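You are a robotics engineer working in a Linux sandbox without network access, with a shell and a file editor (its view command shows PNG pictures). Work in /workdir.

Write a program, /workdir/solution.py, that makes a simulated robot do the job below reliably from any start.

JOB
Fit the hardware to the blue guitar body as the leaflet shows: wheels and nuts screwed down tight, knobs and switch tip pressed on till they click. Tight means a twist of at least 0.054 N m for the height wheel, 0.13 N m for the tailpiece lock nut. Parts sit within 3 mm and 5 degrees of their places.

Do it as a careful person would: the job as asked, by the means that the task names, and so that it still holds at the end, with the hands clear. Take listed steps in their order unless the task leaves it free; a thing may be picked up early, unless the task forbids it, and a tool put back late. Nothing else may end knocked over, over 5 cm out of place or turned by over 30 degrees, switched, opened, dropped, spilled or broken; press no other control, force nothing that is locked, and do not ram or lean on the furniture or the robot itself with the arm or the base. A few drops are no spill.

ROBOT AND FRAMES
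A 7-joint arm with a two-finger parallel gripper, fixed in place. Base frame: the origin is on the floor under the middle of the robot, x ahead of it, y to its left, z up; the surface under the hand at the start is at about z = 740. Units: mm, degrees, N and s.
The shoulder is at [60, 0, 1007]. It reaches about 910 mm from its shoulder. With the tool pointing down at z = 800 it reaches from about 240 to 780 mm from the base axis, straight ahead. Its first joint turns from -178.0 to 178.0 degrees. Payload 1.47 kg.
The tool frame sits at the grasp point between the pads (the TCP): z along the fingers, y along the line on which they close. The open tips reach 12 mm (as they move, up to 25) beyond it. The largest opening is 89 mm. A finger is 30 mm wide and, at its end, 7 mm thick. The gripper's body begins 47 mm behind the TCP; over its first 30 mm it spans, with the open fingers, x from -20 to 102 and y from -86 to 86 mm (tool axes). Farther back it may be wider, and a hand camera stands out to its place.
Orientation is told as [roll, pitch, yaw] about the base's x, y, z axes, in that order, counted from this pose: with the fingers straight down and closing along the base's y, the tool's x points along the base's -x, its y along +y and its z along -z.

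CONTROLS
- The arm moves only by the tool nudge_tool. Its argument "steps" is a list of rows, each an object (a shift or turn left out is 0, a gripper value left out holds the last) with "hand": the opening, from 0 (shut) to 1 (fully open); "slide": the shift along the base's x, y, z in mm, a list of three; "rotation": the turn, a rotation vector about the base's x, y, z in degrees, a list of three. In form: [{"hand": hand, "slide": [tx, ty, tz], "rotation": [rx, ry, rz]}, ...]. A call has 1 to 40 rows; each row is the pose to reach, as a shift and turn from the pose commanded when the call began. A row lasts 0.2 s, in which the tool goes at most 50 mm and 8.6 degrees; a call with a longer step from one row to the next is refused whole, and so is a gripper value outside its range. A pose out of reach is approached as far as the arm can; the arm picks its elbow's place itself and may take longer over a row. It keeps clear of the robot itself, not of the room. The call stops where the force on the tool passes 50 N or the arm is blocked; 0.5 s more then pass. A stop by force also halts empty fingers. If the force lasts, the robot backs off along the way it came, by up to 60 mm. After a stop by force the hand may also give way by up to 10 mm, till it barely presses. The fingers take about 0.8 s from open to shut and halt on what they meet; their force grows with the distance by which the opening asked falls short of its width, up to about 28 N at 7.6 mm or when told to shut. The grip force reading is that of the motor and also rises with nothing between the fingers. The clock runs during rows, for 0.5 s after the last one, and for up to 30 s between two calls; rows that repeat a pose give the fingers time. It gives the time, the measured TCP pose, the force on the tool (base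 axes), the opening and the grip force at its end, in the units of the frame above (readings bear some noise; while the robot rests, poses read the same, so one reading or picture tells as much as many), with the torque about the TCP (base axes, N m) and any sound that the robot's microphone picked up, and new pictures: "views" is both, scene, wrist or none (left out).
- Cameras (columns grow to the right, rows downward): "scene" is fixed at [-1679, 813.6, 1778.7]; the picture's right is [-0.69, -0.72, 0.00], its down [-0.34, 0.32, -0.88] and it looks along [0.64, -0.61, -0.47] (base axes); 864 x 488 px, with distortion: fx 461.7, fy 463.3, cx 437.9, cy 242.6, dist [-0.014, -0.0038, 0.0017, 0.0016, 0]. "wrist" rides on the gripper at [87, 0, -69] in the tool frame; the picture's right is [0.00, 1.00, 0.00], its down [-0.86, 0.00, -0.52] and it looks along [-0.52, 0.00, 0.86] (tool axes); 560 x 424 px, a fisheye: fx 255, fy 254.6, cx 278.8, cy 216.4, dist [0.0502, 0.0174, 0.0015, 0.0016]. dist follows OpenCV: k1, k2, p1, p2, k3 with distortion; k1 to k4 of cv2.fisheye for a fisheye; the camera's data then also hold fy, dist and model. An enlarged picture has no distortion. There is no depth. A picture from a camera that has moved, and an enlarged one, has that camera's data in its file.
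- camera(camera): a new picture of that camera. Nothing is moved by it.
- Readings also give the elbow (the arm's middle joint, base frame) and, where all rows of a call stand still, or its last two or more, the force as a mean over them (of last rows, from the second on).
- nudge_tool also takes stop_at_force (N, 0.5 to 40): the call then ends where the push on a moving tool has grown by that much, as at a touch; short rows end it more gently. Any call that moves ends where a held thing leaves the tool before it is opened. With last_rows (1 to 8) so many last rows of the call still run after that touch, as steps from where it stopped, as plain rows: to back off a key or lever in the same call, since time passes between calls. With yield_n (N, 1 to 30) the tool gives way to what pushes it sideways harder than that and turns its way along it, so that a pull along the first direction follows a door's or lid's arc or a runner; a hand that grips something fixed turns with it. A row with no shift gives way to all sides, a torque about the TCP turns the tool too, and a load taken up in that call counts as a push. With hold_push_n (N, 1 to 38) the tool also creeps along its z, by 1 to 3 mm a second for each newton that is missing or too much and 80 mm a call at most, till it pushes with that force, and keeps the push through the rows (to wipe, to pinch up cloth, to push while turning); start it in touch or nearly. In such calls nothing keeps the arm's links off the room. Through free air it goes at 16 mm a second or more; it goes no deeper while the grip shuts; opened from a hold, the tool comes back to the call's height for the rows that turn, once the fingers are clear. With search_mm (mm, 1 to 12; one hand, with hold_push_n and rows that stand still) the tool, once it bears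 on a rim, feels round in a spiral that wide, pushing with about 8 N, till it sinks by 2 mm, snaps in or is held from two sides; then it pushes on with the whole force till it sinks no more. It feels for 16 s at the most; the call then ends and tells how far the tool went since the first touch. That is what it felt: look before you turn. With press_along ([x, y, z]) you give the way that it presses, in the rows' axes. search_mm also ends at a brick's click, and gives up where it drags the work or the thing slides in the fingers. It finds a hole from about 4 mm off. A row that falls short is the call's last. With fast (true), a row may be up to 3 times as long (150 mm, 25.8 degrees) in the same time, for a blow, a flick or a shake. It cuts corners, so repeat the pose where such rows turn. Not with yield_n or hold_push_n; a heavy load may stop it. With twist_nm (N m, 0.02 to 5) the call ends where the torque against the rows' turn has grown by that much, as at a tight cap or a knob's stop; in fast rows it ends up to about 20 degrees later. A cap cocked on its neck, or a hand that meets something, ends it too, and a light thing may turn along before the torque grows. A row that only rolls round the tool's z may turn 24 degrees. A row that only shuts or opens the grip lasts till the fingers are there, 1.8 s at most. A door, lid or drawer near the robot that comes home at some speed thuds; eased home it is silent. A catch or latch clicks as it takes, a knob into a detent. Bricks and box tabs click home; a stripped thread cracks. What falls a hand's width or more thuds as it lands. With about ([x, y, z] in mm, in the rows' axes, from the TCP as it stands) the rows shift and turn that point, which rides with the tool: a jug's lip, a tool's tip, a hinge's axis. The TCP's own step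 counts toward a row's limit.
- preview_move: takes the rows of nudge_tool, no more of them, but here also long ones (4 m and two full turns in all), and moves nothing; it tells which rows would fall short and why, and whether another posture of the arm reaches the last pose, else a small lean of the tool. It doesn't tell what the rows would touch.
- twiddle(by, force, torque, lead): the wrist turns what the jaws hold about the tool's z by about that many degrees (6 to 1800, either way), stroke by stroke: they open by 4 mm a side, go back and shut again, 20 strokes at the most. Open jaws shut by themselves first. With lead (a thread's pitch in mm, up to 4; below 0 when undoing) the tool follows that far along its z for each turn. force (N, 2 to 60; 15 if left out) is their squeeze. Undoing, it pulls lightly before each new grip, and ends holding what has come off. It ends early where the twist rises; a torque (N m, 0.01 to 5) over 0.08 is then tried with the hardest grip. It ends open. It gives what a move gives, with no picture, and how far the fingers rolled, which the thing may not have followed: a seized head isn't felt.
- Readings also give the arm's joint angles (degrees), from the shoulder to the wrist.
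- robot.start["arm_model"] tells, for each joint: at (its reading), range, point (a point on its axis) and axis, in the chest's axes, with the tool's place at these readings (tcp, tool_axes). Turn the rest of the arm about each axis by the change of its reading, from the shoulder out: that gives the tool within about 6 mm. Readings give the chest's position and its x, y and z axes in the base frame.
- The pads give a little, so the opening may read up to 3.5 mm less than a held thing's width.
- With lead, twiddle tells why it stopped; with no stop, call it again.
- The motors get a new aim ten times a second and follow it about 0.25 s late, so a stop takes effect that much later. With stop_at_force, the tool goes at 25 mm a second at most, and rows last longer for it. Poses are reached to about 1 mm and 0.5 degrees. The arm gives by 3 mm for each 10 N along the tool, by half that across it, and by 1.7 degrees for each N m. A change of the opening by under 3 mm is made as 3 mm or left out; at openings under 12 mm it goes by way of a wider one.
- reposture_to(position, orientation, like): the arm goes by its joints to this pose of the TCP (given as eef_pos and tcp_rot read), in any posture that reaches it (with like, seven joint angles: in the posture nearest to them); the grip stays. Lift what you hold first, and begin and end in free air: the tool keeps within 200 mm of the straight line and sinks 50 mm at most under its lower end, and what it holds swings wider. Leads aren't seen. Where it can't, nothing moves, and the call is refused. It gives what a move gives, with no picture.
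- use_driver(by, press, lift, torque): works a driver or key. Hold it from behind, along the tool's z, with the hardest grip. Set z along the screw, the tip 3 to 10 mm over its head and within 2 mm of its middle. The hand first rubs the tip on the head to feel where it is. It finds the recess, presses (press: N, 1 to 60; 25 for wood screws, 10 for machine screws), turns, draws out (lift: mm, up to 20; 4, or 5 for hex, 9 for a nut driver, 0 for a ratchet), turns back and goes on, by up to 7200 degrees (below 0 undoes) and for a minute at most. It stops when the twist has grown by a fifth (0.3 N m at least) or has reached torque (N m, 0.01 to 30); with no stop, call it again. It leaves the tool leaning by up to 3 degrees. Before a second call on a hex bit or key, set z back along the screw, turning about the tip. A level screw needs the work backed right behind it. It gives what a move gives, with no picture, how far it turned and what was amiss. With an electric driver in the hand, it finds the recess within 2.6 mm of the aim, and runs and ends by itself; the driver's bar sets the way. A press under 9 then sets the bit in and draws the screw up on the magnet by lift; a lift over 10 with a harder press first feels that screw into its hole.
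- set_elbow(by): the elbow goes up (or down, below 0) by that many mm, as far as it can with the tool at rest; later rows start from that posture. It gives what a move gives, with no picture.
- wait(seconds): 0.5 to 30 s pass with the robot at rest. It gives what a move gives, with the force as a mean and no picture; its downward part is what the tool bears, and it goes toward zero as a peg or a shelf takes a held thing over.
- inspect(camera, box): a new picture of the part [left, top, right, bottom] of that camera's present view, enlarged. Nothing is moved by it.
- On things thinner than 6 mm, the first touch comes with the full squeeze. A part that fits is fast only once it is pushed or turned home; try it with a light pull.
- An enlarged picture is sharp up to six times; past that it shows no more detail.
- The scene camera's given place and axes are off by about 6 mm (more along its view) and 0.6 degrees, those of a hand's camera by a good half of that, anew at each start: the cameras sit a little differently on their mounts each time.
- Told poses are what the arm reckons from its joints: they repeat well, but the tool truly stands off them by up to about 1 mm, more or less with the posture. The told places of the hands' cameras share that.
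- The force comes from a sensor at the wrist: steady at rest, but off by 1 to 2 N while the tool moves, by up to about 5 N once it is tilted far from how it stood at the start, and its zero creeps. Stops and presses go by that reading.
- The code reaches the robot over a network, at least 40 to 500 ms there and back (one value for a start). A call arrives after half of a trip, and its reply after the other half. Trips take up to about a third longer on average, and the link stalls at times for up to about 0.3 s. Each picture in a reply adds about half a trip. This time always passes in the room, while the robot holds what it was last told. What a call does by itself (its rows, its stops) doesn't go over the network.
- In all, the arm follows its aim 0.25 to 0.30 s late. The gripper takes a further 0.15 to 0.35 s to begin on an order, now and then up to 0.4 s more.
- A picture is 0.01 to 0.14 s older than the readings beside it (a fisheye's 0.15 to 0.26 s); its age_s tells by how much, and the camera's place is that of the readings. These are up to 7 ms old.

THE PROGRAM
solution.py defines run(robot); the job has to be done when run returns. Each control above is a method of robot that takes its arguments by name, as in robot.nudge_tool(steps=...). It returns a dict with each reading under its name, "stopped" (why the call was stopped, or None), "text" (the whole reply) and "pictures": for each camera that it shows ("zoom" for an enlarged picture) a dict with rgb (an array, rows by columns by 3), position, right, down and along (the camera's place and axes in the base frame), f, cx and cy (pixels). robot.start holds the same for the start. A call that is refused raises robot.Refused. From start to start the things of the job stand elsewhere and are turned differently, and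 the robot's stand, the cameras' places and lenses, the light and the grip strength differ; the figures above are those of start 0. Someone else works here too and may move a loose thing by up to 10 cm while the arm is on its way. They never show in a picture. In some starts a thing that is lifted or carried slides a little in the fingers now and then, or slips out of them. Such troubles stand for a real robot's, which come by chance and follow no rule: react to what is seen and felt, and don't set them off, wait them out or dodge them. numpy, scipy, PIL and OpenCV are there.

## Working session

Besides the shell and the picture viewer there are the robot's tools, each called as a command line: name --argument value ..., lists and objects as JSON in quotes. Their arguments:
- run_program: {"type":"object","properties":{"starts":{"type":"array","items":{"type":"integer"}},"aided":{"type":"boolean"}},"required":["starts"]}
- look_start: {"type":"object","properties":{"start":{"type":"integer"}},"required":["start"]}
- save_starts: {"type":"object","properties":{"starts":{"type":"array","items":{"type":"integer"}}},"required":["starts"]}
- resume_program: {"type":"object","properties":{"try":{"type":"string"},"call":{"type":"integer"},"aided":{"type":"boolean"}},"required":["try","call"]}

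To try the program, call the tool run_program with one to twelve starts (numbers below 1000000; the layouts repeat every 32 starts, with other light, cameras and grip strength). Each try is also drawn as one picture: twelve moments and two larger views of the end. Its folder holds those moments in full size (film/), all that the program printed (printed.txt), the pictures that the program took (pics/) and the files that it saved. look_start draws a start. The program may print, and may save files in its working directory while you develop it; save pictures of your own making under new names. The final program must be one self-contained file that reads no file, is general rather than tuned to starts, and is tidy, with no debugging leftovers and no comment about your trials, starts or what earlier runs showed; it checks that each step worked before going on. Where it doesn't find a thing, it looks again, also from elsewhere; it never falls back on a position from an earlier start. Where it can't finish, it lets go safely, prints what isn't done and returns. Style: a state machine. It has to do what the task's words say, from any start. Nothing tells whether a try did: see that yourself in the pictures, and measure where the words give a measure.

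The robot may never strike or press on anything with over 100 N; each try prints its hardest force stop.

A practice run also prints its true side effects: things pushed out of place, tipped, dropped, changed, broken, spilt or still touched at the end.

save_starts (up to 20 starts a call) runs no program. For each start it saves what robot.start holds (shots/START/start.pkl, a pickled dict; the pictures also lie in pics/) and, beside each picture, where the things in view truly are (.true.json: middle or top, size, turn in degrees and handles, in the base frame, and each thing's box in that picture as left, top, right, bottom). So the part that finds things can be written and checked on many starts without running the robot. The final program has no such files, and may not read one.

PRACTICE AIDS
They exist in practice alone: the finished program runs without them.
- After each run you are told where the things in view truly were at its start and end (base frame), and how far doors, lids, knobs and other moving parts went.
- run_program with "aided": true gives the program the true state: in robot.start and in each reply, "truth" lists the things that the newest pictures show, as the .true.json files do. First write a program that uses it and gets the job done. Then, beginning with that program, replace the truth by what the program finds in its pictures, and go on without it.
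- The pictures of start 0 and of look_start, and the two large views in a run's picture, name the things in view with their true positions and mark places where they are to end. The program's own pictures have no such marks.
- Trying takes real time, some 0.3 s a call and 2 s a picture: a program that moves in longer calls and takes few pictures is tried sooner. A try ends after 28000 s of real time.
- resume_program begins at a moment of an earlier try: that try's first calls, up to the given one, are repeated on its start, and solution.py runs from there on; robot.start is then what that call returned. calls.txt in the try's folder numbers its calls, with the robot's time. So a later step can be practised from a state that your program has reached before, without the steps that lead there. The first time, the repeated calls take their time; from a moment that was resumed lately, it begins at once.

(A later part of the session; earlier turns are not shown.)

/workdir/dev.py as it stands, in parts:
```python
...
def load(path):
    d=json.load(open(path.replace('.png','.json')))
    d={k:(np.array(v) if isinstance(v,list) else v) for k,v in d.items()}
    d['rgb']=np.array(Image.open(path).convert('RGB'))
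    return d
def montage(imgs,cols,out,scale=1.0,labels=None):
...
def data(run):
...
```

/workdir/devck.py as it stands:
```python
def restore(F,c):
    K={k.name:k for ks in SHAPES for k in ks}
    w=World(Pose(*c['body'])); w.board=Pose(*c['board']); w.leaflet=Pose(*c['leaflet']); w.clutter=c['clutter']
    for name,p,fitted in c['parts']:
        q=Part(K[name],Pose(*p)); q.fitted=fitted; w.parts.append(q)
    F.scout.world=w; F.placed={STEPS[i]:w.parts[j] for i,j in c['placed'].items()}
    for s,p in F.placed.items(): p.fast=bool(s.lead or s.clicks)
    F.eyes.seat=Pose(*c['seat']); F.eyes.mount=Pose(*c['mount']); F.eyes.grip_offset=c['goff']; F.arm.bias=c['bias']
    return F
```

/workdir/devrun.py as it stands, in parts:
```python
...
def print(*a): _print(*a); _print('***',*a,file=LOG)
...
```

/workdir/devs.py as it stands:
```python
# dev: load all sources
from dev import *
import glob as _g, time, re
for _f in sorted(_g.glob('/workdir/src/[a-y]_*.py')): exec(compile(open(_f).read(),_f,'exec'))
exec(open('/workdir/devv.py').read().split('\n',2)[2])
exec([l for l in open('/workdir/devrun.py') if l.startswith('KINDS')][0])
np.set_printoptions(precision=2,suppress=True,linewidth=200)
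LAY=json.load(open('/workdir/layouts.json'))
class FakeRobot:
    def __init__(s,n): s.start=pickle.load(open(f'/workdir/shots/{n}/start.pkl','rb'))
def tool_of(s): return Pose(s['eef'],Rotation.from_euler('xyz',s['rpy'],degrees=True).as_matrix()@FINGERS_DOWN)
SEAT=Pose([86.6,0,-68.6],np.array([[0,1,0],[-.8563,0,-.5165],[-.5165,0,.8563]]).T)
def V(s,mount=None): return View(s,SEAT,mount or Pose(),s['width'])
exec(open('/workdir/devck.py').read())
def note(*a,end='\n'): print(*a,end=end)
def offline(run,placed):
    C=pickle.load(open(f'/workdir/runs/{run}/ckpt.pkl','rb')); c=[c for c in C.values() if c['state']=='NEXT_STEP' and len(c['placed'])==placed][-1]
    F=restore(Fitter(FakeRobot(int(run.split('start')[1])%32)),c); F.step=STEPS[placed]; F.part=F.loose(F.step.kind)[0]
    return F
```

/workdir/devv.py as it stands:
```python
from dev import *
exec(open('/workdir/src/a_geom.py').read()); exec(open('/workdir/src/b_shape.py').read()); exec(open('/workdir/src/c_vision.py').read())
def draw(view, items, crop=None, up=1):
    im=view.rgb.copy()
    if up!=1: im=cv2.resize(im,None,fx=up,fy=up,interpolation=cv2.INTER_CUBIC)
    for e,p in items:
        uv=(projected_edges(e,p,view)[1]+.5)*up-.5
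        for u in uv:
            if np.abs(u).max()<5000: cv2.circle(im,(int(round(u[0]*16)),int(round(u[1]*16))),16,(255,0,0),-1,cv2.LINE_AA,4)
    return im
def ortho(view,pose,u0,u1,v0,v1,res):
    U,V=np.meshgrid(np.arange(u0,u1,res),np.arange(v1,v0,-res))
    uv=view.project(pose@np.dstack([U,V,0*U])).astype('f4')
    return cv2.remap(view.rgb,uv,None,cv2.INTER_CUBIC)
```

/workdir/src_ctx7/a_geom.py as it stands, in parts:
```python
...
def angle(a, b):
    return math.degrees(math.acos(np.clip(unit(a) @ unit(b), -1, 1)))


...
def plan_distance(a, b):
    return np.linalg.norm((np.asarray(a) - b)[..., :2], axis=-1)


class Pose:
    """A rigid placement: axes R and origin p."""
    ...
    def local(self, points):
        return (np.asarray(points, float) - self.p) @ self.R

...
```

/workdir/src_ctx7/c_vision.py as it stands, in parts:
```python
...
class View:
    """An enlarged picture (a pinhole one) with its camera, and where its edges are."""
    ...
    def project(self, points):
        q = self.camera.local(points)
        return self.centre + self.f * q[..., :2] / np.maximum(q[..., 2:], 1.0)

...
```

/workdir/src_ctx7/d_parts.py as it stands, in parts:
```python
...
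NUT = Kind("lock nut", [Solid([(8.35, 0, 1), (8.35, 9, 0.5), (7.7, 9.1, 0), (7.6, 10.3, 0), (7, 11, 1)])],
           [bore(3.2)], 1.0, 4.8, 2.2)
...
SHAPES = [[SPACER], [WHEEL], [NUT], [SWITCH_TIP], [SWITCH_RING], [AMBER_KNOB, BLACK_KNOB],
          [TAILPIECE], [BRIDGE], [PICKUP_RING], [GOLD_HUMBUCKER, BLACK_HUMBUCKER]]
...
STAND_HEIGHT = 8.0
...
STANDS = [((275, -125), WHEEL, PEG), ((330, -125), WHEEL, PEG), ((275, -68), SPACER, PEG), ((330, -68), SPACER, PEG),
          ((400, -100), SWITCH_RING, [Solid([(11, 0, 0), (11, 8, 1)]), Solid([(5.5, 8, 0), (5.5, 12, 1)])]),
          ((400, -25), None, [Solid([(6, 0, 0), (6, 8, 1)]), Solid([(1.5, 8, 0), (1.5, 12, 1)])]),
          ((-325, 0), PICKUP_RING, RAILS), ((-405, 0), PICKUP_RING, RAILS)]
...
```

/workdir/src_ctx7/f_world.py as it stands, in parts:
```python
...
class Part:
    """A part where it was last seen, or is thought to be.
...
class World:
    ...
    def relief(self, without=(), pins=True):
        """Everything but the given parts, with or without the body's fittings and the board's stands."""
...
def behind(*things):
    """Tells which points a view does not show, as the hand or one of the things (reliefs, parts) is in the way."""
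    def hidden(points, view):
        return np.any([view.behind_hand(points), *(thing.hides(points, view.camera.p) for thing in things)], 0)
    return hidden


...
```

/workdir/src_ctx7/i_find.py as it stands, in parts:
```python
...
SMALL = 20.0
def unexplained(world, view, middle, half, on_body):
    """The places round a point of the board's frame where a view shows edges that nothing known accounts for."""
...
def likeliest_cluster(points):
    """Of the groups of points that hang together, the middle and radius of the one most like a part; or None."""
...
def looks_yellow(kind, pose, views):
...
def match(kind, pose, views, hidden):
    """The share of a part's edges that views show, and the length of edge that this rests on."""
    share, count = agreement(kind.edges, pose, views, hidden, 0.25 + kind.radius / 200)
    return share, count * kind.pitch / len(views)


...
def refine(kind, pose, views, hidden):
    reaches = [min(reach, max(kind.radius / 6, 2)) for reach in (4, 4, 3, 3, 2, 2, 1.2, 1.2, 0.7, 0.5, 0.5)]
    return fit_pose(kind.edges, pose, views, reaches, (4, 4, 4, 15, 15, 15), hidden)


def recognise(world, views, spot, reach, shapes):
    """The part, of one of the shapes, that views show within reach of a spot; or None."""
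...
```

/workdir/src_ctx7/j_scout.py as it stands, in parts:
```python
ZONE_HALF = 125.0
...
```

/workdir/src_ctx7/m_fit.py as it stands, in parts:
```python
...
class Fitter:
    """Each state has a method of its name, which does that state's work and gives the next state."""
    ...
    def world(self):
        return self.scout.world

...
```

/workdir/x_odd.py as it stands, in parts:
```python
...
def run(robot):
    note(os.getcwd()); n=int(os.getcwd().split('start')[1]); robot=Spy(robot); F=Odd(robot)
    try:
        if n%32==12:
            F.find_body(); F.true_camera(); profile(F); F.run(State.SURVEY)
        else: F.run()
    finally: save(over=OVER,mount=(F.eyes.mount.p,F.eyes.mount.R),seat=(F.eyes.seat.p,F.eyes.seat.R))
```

View /tmp/o.png

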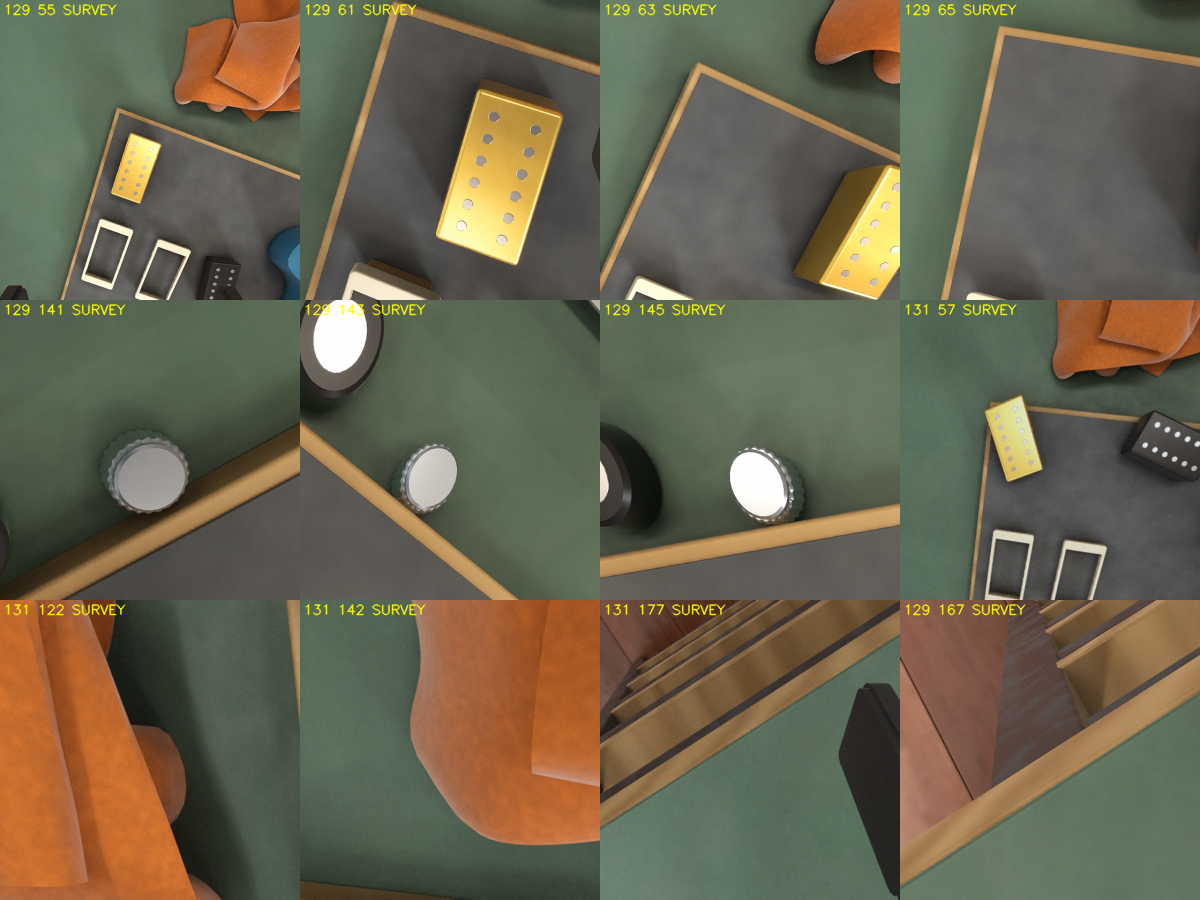

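```bash
cd /workdir; export OMP_NUM_THREADS=1 OPENBLAS_NUM_THREADS=1; cat >> devs.py <<'E'
def replay(run,which=0):
    """Fitter at checkpoint number `which`, and a function call numbers -> views"""
    C=pickle.load(open(f'/workdir/runs/{run}/ckpt.pkl','rb')); F=restore(Fitter(FakeRobot(int(run.split('start')[1])%32)),list(C.values())[which]); d=data(run)
    F.world.board=Pose(*list(C.values())[-1]['board'])
    if not F.world.parts: F.world.parts=[Part(kind,F.world.board@Pose((*at,STAND_HEIGHT))) for at,kind,_ in STANDS if kind]
    return F,lambda lo,hi=None:[View(s,F.eyes.seat,F.eyes.mount,s['width']) for s in d['shots'] if lo<=s['call']<=(hi or lo) and s['cam']=='zoom']
E
cat > /tmp/d.py <<'E'
from devs import *
F,views=replay('029_start131'); w=F.world; ims=[]
zs=[((-190,105),54),((-400,105),57)]; marks=[]
for z,c in zs:
    v=views(c)[0]; m=unexplained(w,v,z,ZONE_HALF,False); marks.append(m); im=v.rgb.copy()
    for u in v.project(m): cv2.circle(im,tuple(int(a) for a in u),1,(255,0,255),-1)
    ims.append(im)
marks=np.vstack(marks)
for i in range(6):
    c=likeliest_cluster(marks)
    if c is None: break
    print(w.board.local(c[0]),c[1]); marks=marks[plan_distance(marks,c[0])>c[1]+1]
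F,views=replay('029_start129'); w=F.world
vs=views(141,145); hidden=behind(w.relief(pins=False)); p=refine(NUT,w.board@Pose((259.5,184,-13)),vs,hidden)
print(w.board.local(p.p),angle(p.axis,Z),match(NUT,p,vs,hidden),looks_yellow(NUT,p,vs))
r=recognise(w,vs,w.board@(261,186,-10),12,[k for k in SHAPES if k[0].radius<SMALL]); print(r and (r.kind.name,w.board.local(r.centre)))
ims+=[draw(v,[(NUT.edges,p)]) for v in vs]
montage(ims,3,'/tmp/o.png',.75)
E
./py /tmp/d.py
```

```text
[-279.    150.      3.19] 32.80252456665039
[-293.01  222.     -9.83] 15.231644630432129
[-383.01  212.     -9.74] 14.422301292419434
[260.57 182.98 -13.07] 2.992711533864884 (np.float64(0.6523845890939951), np.float64(155.66666666666666)) False
None
```

View /tmp/o.png

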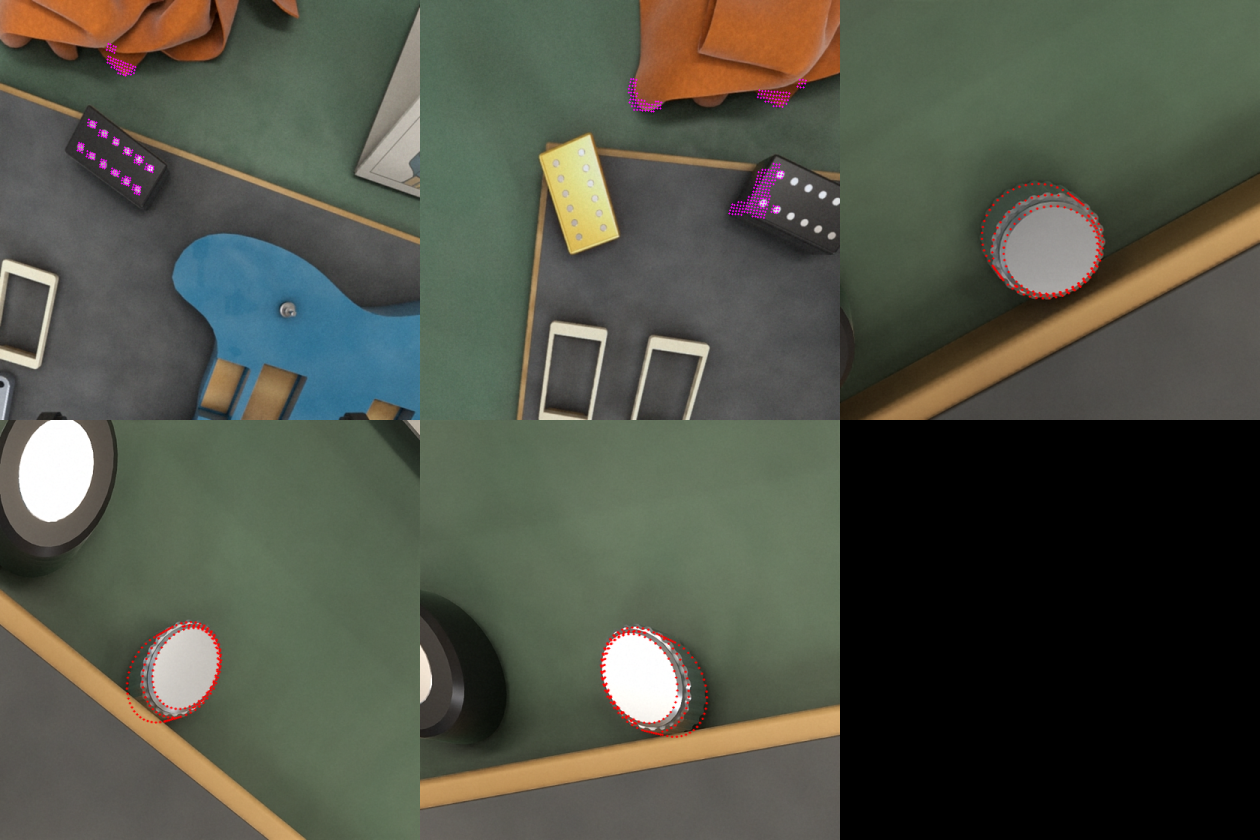

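```bash
cd /workdir; f(){ echo "== $1 $2"; awk -v a=$2 '$1>=a-3 && $1<=a' runs/029_start$1/trace.txt | cut -c1-250; }; f 129 559; f 129 1314; grep -n -B3 -A1 "did not get" runs/029_start128/log.txt runs/029_start134/log.txt runs/029_start141/log.txt runs/029_start142/log.txt | grep -v found | cut -c15-170
```

```text
== 129 559
557 1368.3 SEARCH lock nut nudge_tool (32, None, [-800.2, 525.2, -22.0], [24.1, -23.9, 85.3]) -> [-60.9, 853.6, 823.6] [-14.2, 43.2, -104.1] F [-0.1, -0.4, 0.1] w 26.0 j [0.1, -4.8, 20.5] 
559 1370.3 SEARCH lock nut nudge_tool (10, None, [-171.1, -80.0, 17.6], [-17.9, 15.0, -14.1]) -> [-159.3, 809.1, 834.5] [-21.0, 30.9, -115.0] F [-2.2, -0.9, 0.2] w 26.0 j [-2.5, -1.2, 36.6] stopped in row 7: the arm was blocked (arm near the robot's 
== 129 1314
1311 3154.4 SEARCH switch ring nudge_tool (18, None, [108.1, -134.5, 39.1], [-34.4, -30.7, 42.2]) -> [-96.5, 682.1, 862.5] [-0.2, 0.0, -11.0] F [-1.4, 0.9, 1.1] w 33.6 j [25.1, -21.9, -58.1] 
1312 3155.5 SEARCH switch ring set_elbow 300 -> [-96.4, 682.1, 862.9] [-0.1, 0.0, -11.1] F [-1.7, 1.0, 1.4] w 33.6 j [7.4, -6.4, -63.6] 
1314 3163.0 SEARCH switch ring nudge_tool (20, None, [-126.8, 91.2, -32.7], [17.9, 26.8, -73.6]) -> [-175.2, 738.8, 844.0] [4.6, 17.8, -57.2] F [-1.5, 0.8, 0.4] w 33.6 j [1.0, -0.9, -14.1] stopped in row 13: the arm was blocked (arm near the robot's
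128/log.txt-57-[270 698s] SEARCH switch ring
128/log.txt-58-  !! 327 stopped in row 4: the arm was blocked (arm near the robot's body); the commanded pose is now the measured one
128/log.txt:59:*** Trouble in SEARCH: the arm did not get where it was sent (stopped in row 4: the arm was blocked (arm near the robot's body); the commande
128/log.txt-60-[327 835s] RECOVER switch ring

134/log.txt:85:*** Trouble in LOCATE: the arm did not get where it was sent (None)
134/log.txt-86-[243 632s] RECOVER switch ring

141/log.txt-54-  plan [279.7 150.7   7. ] T0 true [-1.  -0.7 -0.2] 0
141/log.txt-55-[193 490s] PICK amber knob rss 190 cpu 154
141/log.txt:56:*** Trouble in PICK: the arm did not get where it was sent (None)
141/log.txt-57-[194 495s] RECOVER amber knob

142/log.txt-19-  gripped 13.20 of 12.80 F [0.1 0.2 0.1] lean 12.67 moved [ 0.2 -0.1  0.1]
142/log.txt-20-[166 435s] RESTAGE bridge
142/log.txt-21-  !! 167 stopped in row 6: the held thing left the tool; the commanded pose is now the measured one
142/log.txt:22:*** Trouble in RESTAGE: the arm did not get where it was sent (stopped in row 6: the held thing left the tool; the commanded pose is now the 
142/log.txt-23-[167 437s] RECOVER bridge
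```

```bash
cd /workdir; f(){ echo "== $1 $2"; awk -v a=$2 -v n=$3 '$1>=a-n && $1<=a+1' runs/029_start$1/trace.txt | cut -c1-230; }; f 128 327 2; f 134 243 5; f 141 194 4;  f 129 260 4; f 142 167 4; python3 -c "
import json;L=json.load(open('layouts.json'))
for k in ('0','1'): print(L[k]['board'])"
```

```text
== 128 327
325 833.0 SEARCH switch ring set_elbow 300 -> [-259.5, 611.6, 862.0] [0.2, -0.1, -152.0] F [-0.5, 0.1, -0.3] w 23.7 j [20.1, -16.8, 96.5] 
327 834.8 SEARCH switch ring nudge_tool (12, None, [-66.2, 52.9, -13.4], [15.4, 1.2, 42.3]) -> [-269.9, 619.0, 861.5] [-2.2, 0.2, -145.3] F [-0.3, 0.2, -0.9] w 23.7 j [21.0, -18.1, 90.6] stopped in row 4: the arm was blocked (arm 
328 835.9 RECOVER switch ring set_elbow 300 -> [-270.2, 618.9, 861.3] [-2.2, 0.1, -145.3] F [-0.5, 0.3, -0.3] w 23.7 j [21.0, -18.0, 90.6] 
== 134 243
238 621.4 LOCATE lock nut set_elbow 300 -> [129.9, 398.1, 874.3] [0.1, -0.1, -136.2] F [-0.2, -0.4, 0.1] w 25.5 j [38.1, 161.1, -126.3] 
240 624.3 LOCATE lock nut nudge_tool (11, None, [20.2, -65.3, 0.2], [0.1, -0.0, -41.5]) -> [149.6, 333.6, 875.1] [-0.1, 0.2, -177.5] F [0.0, -0.2, 0.2] w 25.5 j [32.5, 170.7, -97.8] 
241 625.2 LOCATE lock nut set_elbow 300 -> [149.5, 333.7, 875.1] [-0.1, 0.1, -177.5] F [0.0, -0.3, 0.2] w 25.5 j [32.6, 170.7, -97.8] 
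243 631.6 LOCATE switch ring nudge_tool (22, None, [547.1, -336.4, 3.3], [0.0, 0.1, -82.6]) -> [620.7, 42.9, 877.4] [0.0, 0.0, 111.1] F [-0.3, -0.2, 0.1] w 25.5 j [29.1, 152.7, -100.0] 
244 632.6 RECOVER switch ring set_elbow 300 -> [620.7, 42.9, 877.6] [0.0, 0.0, 111.1] F [-0.4, -0.3, 0.0] w 25.5 j [29.2, 152.8, -99.5] 
== 141 194
191 489.2 LOCATE gold humbucker nudge_tool (16, None, [4.7, -10.5, -0.1], [0.0, -0.0, -88.5]) -> [430.7, 276.2, 882.7] [0.1, 0.0, -161.2] F [-0.7, -0.3, 0.0] w 47.4 j [-57.8, -140.9, 167.7] 
192 490.2 LOCATE gold humbucker set_elbow 300 -> [430.8, 276.4, 882.9] [0.1, 0.1, -161.1] F [-0.5, -0.3, 0.2] w 47.4 j [-53.1, -144.7, 170.4] 
194 495.2 PICK amber knob nudge_tool (23, 0.3824521934758155, [306.6, -572.0, -69.4], [-4.8, -10.0, -89.3]) -> [610.2, -61.3, 860.2] [3.6, 4.9, 146.2] F [-0.6, -0.6, 0.0] w 34.4 j [-97.2, -95.9, 175.5] 
195 496.4 RECOVER amber knob nudge_tool (3, 0.3824521934758155, [0.0, 0.0, 0.0], [0.0, 0.0, 0.0]) -> [610.4, -61.3, 861.4] [3.4, 5.1, 146.2] F [-0.4, -0.4, 0.1] w 34.4 j [-97.2, -95.9, 175.2] 
== 129 260
256 645.9 PICK bridge nudge_tool (20, None, [-0.1, -0.1, -29.0], [0.0, 0.0, 0.0]) 2.5 -> [-24.0, 622.4, 757.4] [-0.1, -0.1, -51.1] F [0.2, -0.1, 0.3] w 88.8 j [18.0, -17.3, -21.3] 
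257 647.6 PICK bridge nudge_tool (6, None, [-0.0, -0.0, -3.0], [0.0, 0.0, 0.0]) 2.5 -> [-24.2, 622.0, 754.3] [-0.1, -0.1, -51.1] F [-0.1, 0.0, 0.4] w 88.8 j [18.0, -17.4, -21.2] 
258 649.2 PICK bridge nudge_tool (3, 0.0, [0.0, 0.0, 0.0], [0.0, 0.0, 0.0]) -> [-24.3, 622.0, 754.7] [-0.1, -0.1, -51.0] F [0.0, -0.2, 0.7] w 86.1 j [18.0, -17.4, -21.2] 
259 652.4 PICK bridge nudge_tool (13, None, [0.0, 0.0, 32.0], [0.0, 0.0, 0.0]) 12 -> [-24.4, 622.0, 786.9] [-0.1, -0.1, -51.0] F [0.2, 0.2, 0.5] w 86.1 j [19.0, -16.5, -21.7] 
260 652.9 RESTAGE bridge nudge_tool (11, None, [204.5, -103.8, 13.1], [0.1, -0.1, -48.9]) -> [-24.4, 622.1, 786.9] [-0.1, -0.1, -51.0] F [0.0, 0.0, 0.3] w 68.5 j [19.0, -16.5, -21.7] stopped in row 1: the held thing left the tool;
261 656.2 RECOVER bridge nudge_tool (13, None, [0.0, 0.0, 32.0], [0.0, 0.0, 0.0]) 12 -> [-24.3, 621.9, 818.6] [-0.1, -0.1, -51.1] F [-0.3, 0.0, 0.1] w 0.0 j [19.9, -15.7, -22.2] 
== 142 167
163 428.0 PICK bridge nudge_tool (20, None, [4.0, -4.8, -28.4], [0.0, 0.0, 0.0]) 2.5 -> [332.5, 398.6, 779.5] [12.6, 0.2, -139.8] F [0.1, 0.1, -0.2] w 21.2 j [10.5, -23.6, 37.3] 
164 430.1 PICK bridge nudge_tool (7, None, [0.5, -0.5, -2.9], [0.0, 0.0, 0.0]) 2.5 -> [333.7, 397.9, 776.4] [12.6, 0.2, -139.8] F [-0.1, 0.0, -0.1] w 21.2 j [10.3, -23.8, 37.4] 
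165 431.7 PICK bridge nudge_tool (3, 0.0, [0.0, 0.0, 0.0], [0.0, 0.0, 0.0]) -> [333.9, 397.8, 776.5] [12.6, 0.2, -139.8] F [0.1, 0.2, 0.1] w 13.2 j [10.3, -23.8, 37.4] 
166 435.0 PICK bridge nudge_tool (13, None, [-4.5, 5.3, 31.2], [0.0, 0.0, 0.0]) 12 -> [329.1, 403.3, 808.3] [12.6, 0.2, -139.8] F [0.5, 0.2, -0.3] w 13.2 j [11.6, -21.6, 35.9] 
167 436.8 RESTAGE bridge nudge_tool (11, None, [54.8, -223.6, 9.3], [13.9, 1.3, -19.4]) -> [359.3, 276.9, 813.4] [5.9, 4.3, -150.9] F [-0.1, -0.2, 0.1] w 0.0 j [7.0, -13.6, 27.3] stopped in row 6: the held thing left the tool; the
168 440.2 RECOVER bridge nudge_tool (13, None, [-1.6, 2.9, 31.8], [0.0, 0.0, 0.0]) 12 -> [357.7, 279.6, 845.1] [6.0, 4.3, -150.8] F [-0.3, 0.1, 0.0] w 0.0 j [7.6, -11.0, 25.4] 
[353.86796564403573, 332.5533905932738, -45.0]
[424.86796564403573, 403.5533905932738, -45.0]
```

View /workdir/runs/029_start129/film.png

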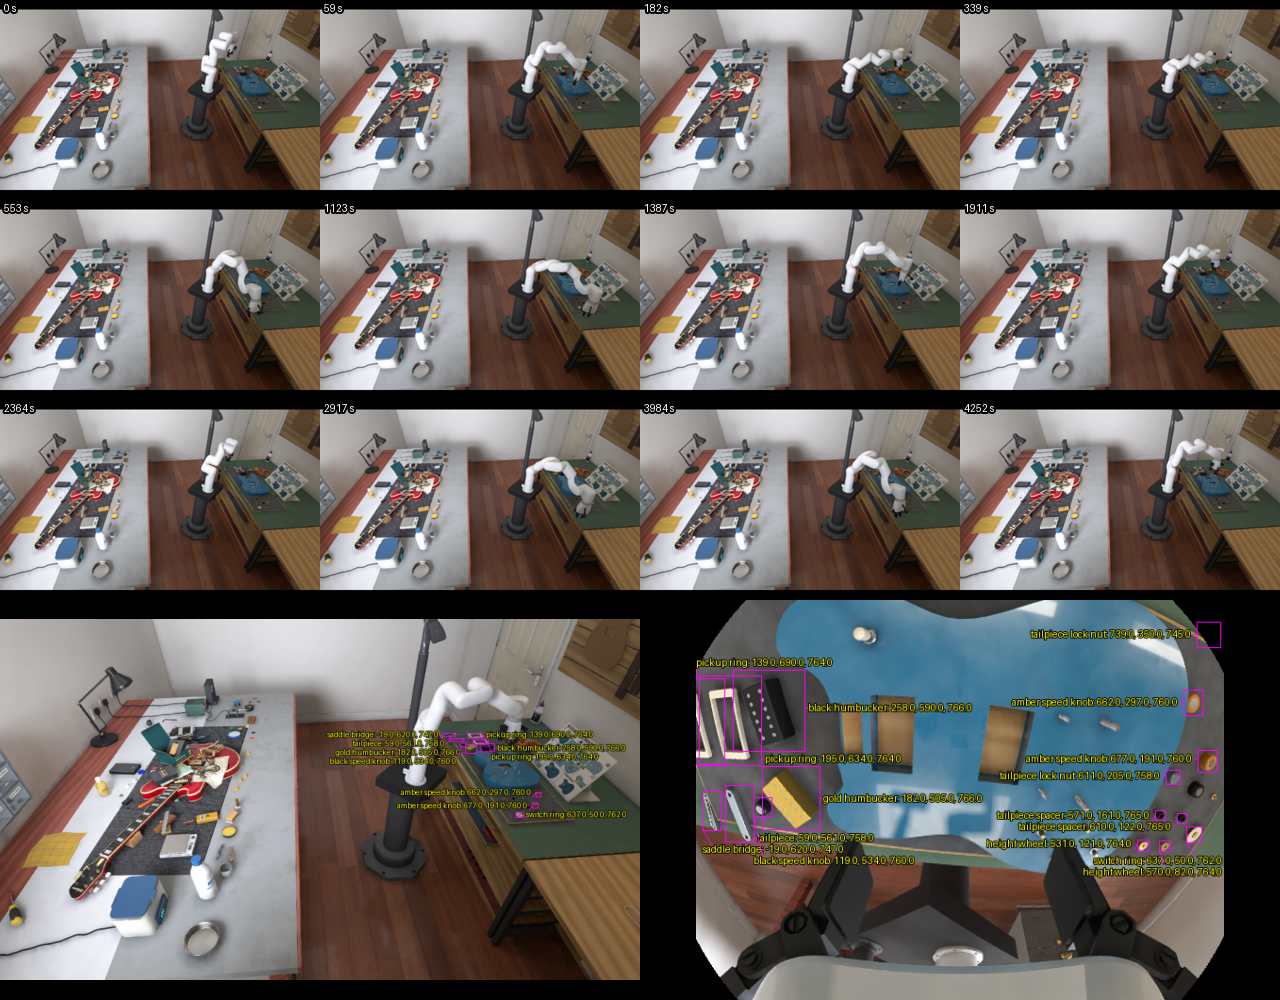

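```bash
cd /workdir; ./lg2 029_start134 250 | grep -v "switch ring" | sed -n '4,18p'; echo; ./lg2 029_start143 250 | grep -v "switch ring" | sed -n '4,30p' | grep -v "switch tip"; echo;  ./lg2 029_start136 250 | sed -n '4,7p';  ./lg2 029_start140 250 | grep -B1 -A0 "no room"; grep -A2 "RECOVER black knob" runs/029_start140/log.txt | head -3
```

```text
[36 74s] SURVEY | plan [-472.5 69.9 0.9] T15 true [-0.5 -0.1 0.3] 15 |
[143 382s] PICK bridge | bg [-0.12 -0.06 0. ] 0.62 482.04 | gripped 12.70 of 12.80 F [-0.4 0.2 0.3] lean 12.45 moved [ 0. -0.1 -0.1] |
[149 414s] RESTAGE bridge | set down short 1.41 lean 0.00 T 9.12 [-252.9 -95.93 28.59] | plan [-248.9 -100.4 7.2] T0 true [-0.9 -0.5 0. ] 0 | READY bridge 2 | plan [ 108.2 -204.6 -7.3] T179 true [-0.6 -0.3 -0.6] 180 |
[160 438s] PICK lock nut | bg [-0.14 0.28 0. ] 0.71 160.00 | gripped 16.10 of 16.70 F [ 0.1 -0.1 1.1] lean 10.04 moved [0. 0. 0.1] |
[166 457s] RESTAGE lock nut | set down short 0.01 lean 60.00 T 110.95 [274.51 -21.91 27.09] | plan [271.3 -7.8 7.8] T89 true [-0.1 0.1 0.1] 90 |
[180 487s] PICK lock nut | bg [ 0.3 0.13 -0. ] 0.56 156.00 | gripped 15.60 of 16.70 F [ 0. -0.2 0.4] lean 0.00 moved [-0.1 -0.1 0. ] |
[187 504s] RESTAGE lock nut | set down short 0.37 lean 60.00 T 28.95 [272.65 -15.01 27.42] | plan [271.2 -8.1 5.1] T0 true [-0.7 -0.8 -0.1] 0 | READY lock nut 3 | plan [ 221.8 -204.4 -7.7] T179 true [ 0.1 0. -0.2] 180 |
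[199 528s] PICK lock nut | bg [0.12 0.03 0. ] 0.64 161.00 | gripped 16.90 of 16.70 F [ 0.1 -0.8 0.4] lean 10.06 moved [0. 0. 0.1] |
[205 547s] RESTAGE lock nut | set down short 0.40 lean 60.00 T 110.62 [-237.12 -35.2 29.48] | plan [-228.9 -22.8 7.2] T89 true [-0.9 -1.3 0.9] 90 |
[220 578s] PICK lock nut | bg [ 0.07 -0.28 0. ] 0.55 158.50 | gripped 15.60 of 16.70 F [-0.2 -0.5 0.2] lean 0.00 moved [ 0.1 0. -0.1] |
[227 596s] RESTAGE lock nut | set down short -0.01 lean 60.00 T 28.81 [-234.4 -29.36 27.6 ] | plan [-231.9 -23.5 5.3] T0 true [-0.4 -0.8 -0.2] 0 | READY lock nut 3 |*** Trouble in LOCATE: the arm did not get where it was sent (None) |
[490 1160s] PICK switch tip | bg [0.36 0.04 0. ] 0.85 77.00 | ground -0.19 True | gripped 9.10 of 10.00 F [-0.7 -0.1 0.5] lean 10.00 moved [-0.1 0. 0.1] |
[496 1180s] RESTAGE switch tip | set down short 0.80 lean 0.00 T 78.80 [312.68 40.96 26.47] | plan [300. 34.8 4.7] T89 true [ 0.2 -0.5 0.3] 89 |
[507 1201s] PICK switch tip | bg [-0.27 0.25 0. ] 0.88 47.60 |*** Trouble in PICK: the fingers met something on their way to the switch tip |
[511 1213s] RECOVER switch tip | plan [299.8 34.7 4.7] T89 true [ 0.3 -0.5 0.3] 89 |

[38 85s] SURVEY | plan [-313.5 -194.7 -3.7] T91 true [ 0.1 -0.1 -0.3] 90 |
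[141 407s] PICK tailpiece | bg [ 0.82 0.26 -0. ] 0.76 280.80 | gripped 11.20 of 11.00 F [-0.4 0.2 1.1] lean 20.04 moved [-0.1 0.1 0.1] |
[148 436s] RESTAGE tailpiece | set down short 2.88 lean 48.00 T 42.06 [-235.75 -53.69 32.83] | plan [-232.7 -78.3 9.6] T89 true [-0.4 -0.6 -0.7] 90 |
[162 469s] PICK tailpiece | bg [-0.14 -0.04 -0. ] 0.69 267.20 | gripped 10.80 of 11.00 F [-0.2 -0.5 -0.3] lean 20.01 moved [-0.1 0.1 0.1] |
[168 489s] RESTAGE tailpiece | set down short 1.28 lean 48.00 T 41.93 [-237.65 -19.31 32.41] | plan [-217.1 -6.8 8.8] T91 true [ 0.2 -1.2 0.1] 90 |
[182 524s] PICK tailpiece | bg [ 0.69 -0.52 -0. ] 0.65 296.80 | gripped 11.20 of 11.00 F [-0.4 0.1 1.4] lean 20.04 moved [0. 0. 0.2] |
[189 544s] RESTAGE tailpiece | set down short 1.29 lean 48.00 T 42.15 [-235.75 -53.69 33.16] | plan [-232.1 -75.8 9.4] T89 true [-0.5 -0.9 -0.5] 90 |
[201 576s] PICK tailpiece | bg [ 0.38 0. -0. ] 0.66 295.20 | gripped 11.20 of 11.00 F [1.1 0.6 3.1] lean 20.00 moved [0.2 0.3 1. ] |
[208 598s] RESTAGE tailpiece | set down short 3.32 lean 48.00 T 41.84 [-235.95 -54.4 32.43] | plan [-232.9 -75.9 8.9] T89 true [ 0.1 -0.4 -0. ] 90 |
[222 630s] PICK tailpiece | bg [-0.28 -0.47 -0. ] 0.86 286.40 | gripped 11.20 of 11.00 F [-0.4 -0.7 1.9] lean 30.00 moved [-0.2 0.7 1. ] |
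[228 652s] RESTAGE tailpiece | set down short 0.55 lean 54.00 T 35.90 [-239.33 -21.71 34.41] | plan [-214.5 -8.5 8.6] T92 true [ 0.5 -1.2 0.4] 90 |
[242 686s] PICK tailpiece | bg [-0.01 0.03 -0. ] 0.53 362.40 | gripped 11.20 of 11.00 F [-1.5 1. 3.6] lean 20.00 moved [-0.9 0.6 1.1] |
[248 705s] RESTAGE tailpiece | set down short 3.40 lean 48.00 T 42.16 [-239.23 -51.21 34.45] | plan [-231.4 -76.1 9.3] T89 true [ 0.2 -1.3 -0.3] 90 |
[261 736s] PICK tailpiece | bg [ 0.09 -0.49 -0. ] 0.82 321.60 | gripped 11.20 of 11.00 F [-0.3 0. 1.3] lean 0.00 moved [0.1 0.2 0.4] |
[267 756s] RESTAGE tailpiece | set down short -0.17 lean 50.00 T 40.10 [-235.18 -24.42 28.97] | plan [-221.5 -4.3 9. ] T92 true [-0.5 -1. -0.1] 90 |
[281 790s] PICK tailpiece | bg [-0.14 0.24 -0. ] 0.66 285.60 | gripped 11.20 of 11.00 F [ 0.1 -1.2 0.1] lean 20.06 moved [0.1 0.1 0.3] |
[287 811s] RESTAGE tailpiece | set down short 0.14 lean 48.00 T 42.21 [-238.08 -19.92 33.09] | plan [-216.1 -5.8 8.8] T91 true [-0.3 -1.2 0.1] 90 |
[302 848s] PICK tailpiece | bg [ 0.69 -1.92 -0. ] 0.65 296.80 | plan [-215.9 -6. 9. ] T90 true [-0.3 -0.9 -0.1] 90 |
[311 869s] PICK tailpiece | bg [ 0.79 -0.43 -0. ] 0.65 288.80 | gripped 10.80 of 11.00 F [-0.6 0.3 1.2] lean 20.00 moved [0.1 0. 0.1] |
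[317 889s] RESTAGE tailpiece | set down short 0.25 lean 48.00 T 41.52 [-235.75 -53.69 33.26] | plan [-231.7 -79.5 9.5] T90 true [-0.3 -1. -0.6] 90 |
[331 922s] PICK tailpiece | bg [-0.59 0.54 -0. ] 0.77 266.00 | gripped 11.20 of 11.00 F [-0.1 -0.2 1.8] lean 20.00 moved [0. 0.1 0.1] |
[338 944s] RESTAGE tailpiece | set down short 0.09 lean 54.00 T 35.84 [-226.12 -35.95 33.44] | plan [-225.5 -2.4 8.9] T89 true [ 0. -1.3 0. ] 90 |
[351 978s] PICK tailpiece | bg [ 0.78 -0.47 -0. ] 0.80 288.80 | gripped 11.20 of 11.00 F [-0.4 0.2 1.3] lean 20.01 moved [0. 0. 0.1] |
[358 1000s] RESTAGE tailpiece | set down short 0.15 lean 48.00 T 41.80 [-235.75 -53.69 33.07] | plan [-232.2 -78.2 9.2] T89 true [ 0.2 -0.3 -0.2] 90 |
[372 1033s] PICK tailpiece | bg [-0.02 0.02 -0. ] 0.69 337.20 | gripped 11.20 of 11.00 F [ 0.4 -0.6 0.7] lean 0.00 moved [-0.4 -0.4 0.4] |
[378 1054s] RESTAGE tailpiece | set down short 0.41 lean 50.00 T 40.00 [-235.13 -24.45 28.95] | plan [-221.4 -3.9 8.8] T91 true [ 0.2 -1.2 0.1] 90 |
[392 1091s] PICK tailpiece | bg [-0.04 0.15 -0. ] 0.63 296.40 | gripped 11.20 of 11.00 F [ 0.2 -0.8 -1. ] lean 30.01 moved [0. 0.1 0.1] |

[43 82s] SURVEY | plan [-280.7 -192.4 -6.9] T0 true [ 0.2 -0.6 -0.2] 0 |
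[153 377s] PICK bridge | bg [-0.16 0. 0. ] 0.70 484.20 |*** Trouble in PICK: the fingers met something on their way to the bridge |
[157 399s] RECOVER bridge | plan [-280.9 -192.6 -6.7] T0 true [ 0.5 -0.6 -0.4] 0 | READY bridge 3 | plan [-465.2 132.3 10.4] T16 true [-0.5 0.3 -1.8] 16 |
[166 414s] PICK gold humbucker | bg [-0.22 0.36 -0. ] 0.86 561.60 | gripped 69.80 of 69.90 F [ 1.3 0.3 -0.6] lean 14.00 moved [0.1 0.1 0. ] |
[127 277s] SURVEY | plan [109.8 188.3 -4.6] T12 |
[228 553s] SHOVE black knob |*** Trouble in SHOVE: there is no room to take the black knob |
[228 553s] RECOVER black knob
  plan [108.4 187.8  -5.4] T0
[235 572s] PICK black knob rss 190 cpu 117
```

```bash
cd /workdir; for s in 128 133 137 139 141 142; do echo "== $s"; ./lg2 029_start$s 230 | grep -v -e "switch ring" -e "PRESS" -e "CHECK" -e HOVER -e TRUE_CAM -e FIND_BODY | grep -e RESTAGE -e SHOVE -e SEARCH | sed 's/set down short/s/' | cut -c1-200; done
```

```text
== 128
[167 430s] SHOVE tailpiece |
[179 476s] SEARCH tailpiece | plan [-469. -32.6 -6.3] T0 true [-1.3 0.2 -1.2] 0 |
[236 617s] RESTAGE tailpiece | s 2.38 lean 0.00 T 0.32 [-236.97 -111.48 28.8 ] | plan [-244.6 -100.7 5.2] T0 true [-0.7 1.1 0.1] 0 | READY tailpiece 3 | plan [243.4 192.1 -1.9] T89 true [-0.7 1.6 0.8]
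[253 662s] RESTAGE black knob | s 0.55 lean 48.00 T 42.08 [293. 78.01 33.69] | plan [278.4 78.7 6.7] T0 true [-1.2 1.5 0.1] 0 | READY black knob 2 |
[467 1150s] RESTAGE switch tip | s -0.33 lean 0.00 T 88.70 [330.58 81.56 25.63] | plan [341.2 74.5 4.5] T89 true [-0.6 1.7 0.3] 89 |
[534 1284s] RESTAGE switch tip | s -0.22 lean 0.00 T 33.60 [341.19 87.65 30.61] | plan [341.4 69.2 4.5] T89 true [-1. 1.5 0.3] 88 |
[566 1360s] RESTAGE switch tip | s 0.84 lean 0.00 T 33.80 [340.84 86.79 30.75] | plan [338.8 69.2 4.5] T89 true [-1.2 1.7 0.3] 88 |
== 133
[149 383s] RESTAGE bridge | s 2.32 lean 0.00 T 0.30 [-238.4 -109.42 28.23] | plan [-245.3 -100. 6.8] T0 true [ 0.1 -0.6 -0.1] 0 | READY bridge 2 | plan [-342.7 145.1 12.9] T0 true [ 0.5 -0.8 -0.2] 0 |
[166 424s] RESTAGE gold humbucker | s 0.14 lean 6.00 T 3.70 [-313.94 108.48 32.91] | plan [-314.8 109.8 13.9] T0 true [ 0.9 -0.1 -1.2] 0 | READY gold humbucker 2 | plan [ 183.3 -185.1 0.8] T45 true [ 
[184 468s] RESTAGE amber knob | s 0.71 lean 30.00 T 11.06 [390.19 52.19 30.49] | plan [390.2 51.2 7.2] T0 true [ 1. 0.1 -0.6] 0 | READY amber knob 2 | plan [272.4 184.6 1.2] T43 true [-0.1 -0.5 -0.6] 
[202 508s] RESTAGE black knob | s 1.39 lean 36.00 T 16.53 [270.93 -8.46 30.14] | plan [270.8 -7.4 7.5] T0 true [ 0.8 0. -0.9] 0 | READY black knob 2 | plan [ 399.6 -100.5 9.2] T0 true [ 0.7 -0. -0.6] 
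== 137
[163 440s] RESTAGE bridge | s 2.20 lean 19.29 T 29.90 [-258.08 -90.16 16.4 ] | plan [-251.4 -98.4 6.6] T0 true [ 0.5 -1. 0.1] 0 | READY bridge 2 | plan [-416.7 146.5 13.7] T0 true [ 0.6 -1.3 -1. ] 0 |
[183 490s] RESTAGE gold humbucker | s 2.48 lean 12.00 T 8.10 [294.16 67.3 28.48] | plan [294.7 68. 13.8] T0 true [-0.1 -0.9 -1.1] 0 | READY gold humbucker 2 | plan [292.1 205. -5.7] T179 true [-0.1 -1
[204 542s] RESTAGE amber knob | s 0.94 lean 18.00 T 100.95 [401.31 58.26 29.22] | plan [394.9 44.3 12.1] T89 true [ 0.5 -0.7 -0.5] 88 |
[222 585s] RESTAGE amber knob | s 0.86 lean 36.00 T 42.89 [393.17 46.68 33.5 ] | plan [397. 49. 7.3] T0 true [ 0.8 -1.7 -0.6] 0 | READY amber knob 3 | plan [ 399.4 -100.1 9.3] T0 true [-0. -1.2 -0.7] 
[407 987s] RESTAGE switch tip | s 0.41 lean 0.00 T 33.60 [265.85 21.39 30.66] | plan [273.5 5.6 4.8] T89 |
== 139
[329 962s] SHOVE tailpiece | plan [-479. 132.1 -7.9] T0 true [-0.9 -0.3 -0.1] 0 | READY tailpiece 2 | plan [-462.3 -101.6 -6.1] T0 true [-0.2 -0.1 0.2] 0 |
[347 1030s] RESTAGE bridge | s 1.16 lean 0.00 T 0.10 [-224.98 -1. 14.41] | plan [-224.5 -9.1 7. ] T0 true [-1.2 0.5 -0.1] 0 | READY bridge 2 |
[358 1061s] SEARCH amber knob | plan [153.1 188.4 -5.4] T0 true [-1.4 -0.2 -0.8] 0 | READY amber knob 1 |
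[980 2950s] RESTAGE switch tip | s -0.31 lean 0.00 T 88.70 [357.63 53.82 25.78] | plan [366.4 43.3 4.7] T89 |
== 141
[157 415s] RESTAGE bridge | s 1.69 lean 12.00 T 7.80 [-249.05 -94.99 18.79] | plan [-244.9 -100.1 6.3] T0 true [-0.8 -0.2 0.6] 0 | READY bridge 2 | plan [-472.1 168.4 6.5] T24 true [-0.2 0.5 0.6] 24 |
[178 460s] RESTAGE gold humbucker | s 1.10 lean 54.00 T 5.80 [-379.44 -113.08 35.23] | plan [-383.8 -110.2 13.4] T0 true [-0.6 -0. -0.4] 0 | READY gold humbucker 2 | plan [279.7 150.7 7. ] T0 true [-1
[210 528s] RESTAGE amber knob | s 0.74 lean 6.00 T 4.30 [271.07 82.57 28.65] | plan [269.7 79.9 7.5] T0 true [-1.3 -0.6 -0.7] 0 | READY amber knob 4 | plan [234.9 146.9 7.3] T0 true [-1.2 -0.5 -0.5] 0
[227 566s] RESTAGE black knob | s 0.34 lean 6.00 T 4.00 [351.89 -17.95 28.62] | plan [349.2 -20.3 7.1] T0 true [-1. -0.1 -0.3] 0 | READY black knob 2 | plan [ 399.7 -100.3 9.1] T0 true [-1.2 -0.5 -0.3
[373 868s] RESTAGE switch tip | s 0.00 lean 0.00 T 89.90 [ 422.5 -131.27 25.93] | plan [ 415. -139.8 4.6] T89 |
== 142
[166 435s] RESTAGE bridge | !! 167 stopped in row 6: the held thing left the tool |*** Trouble in RESTAGE: the arm did not get where it was sent (stopped in row 6: the held thing left the tool) |
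[175 451s] SEARCH bridge | plan [-403.4 -139.6 7.5] T0 true [ 0.7 -0.4 -0.1] 0 | READY bridge 3 | plan [ 99.7 -186.9 -5.3] T90 true [-0.1 -0.3 0.1] 90 |
[190 506s] RESTAGE lock nut | s 0.41 lean 60.00 T 39.86 [-241.62 -92.94 28.48] | plan [-238.1 -89.2 5.6] T0 true [ 1.2 -0.2 -0.4] 0 | READY lock nut 2 | plan [-470.4 158.6 8.5] T34 true [ 0.5 -0.5 -0.
[213 566s] RESTAGE gold humbucker | s 1.49 lean 30.00 T 3.60 [-233.85 -14.64 24.7 ] | plan [-229.9 -10.7 14.2] T0 true [ 0.7 -1. -1. ] 0 | READY gold humbucker 2 |
```

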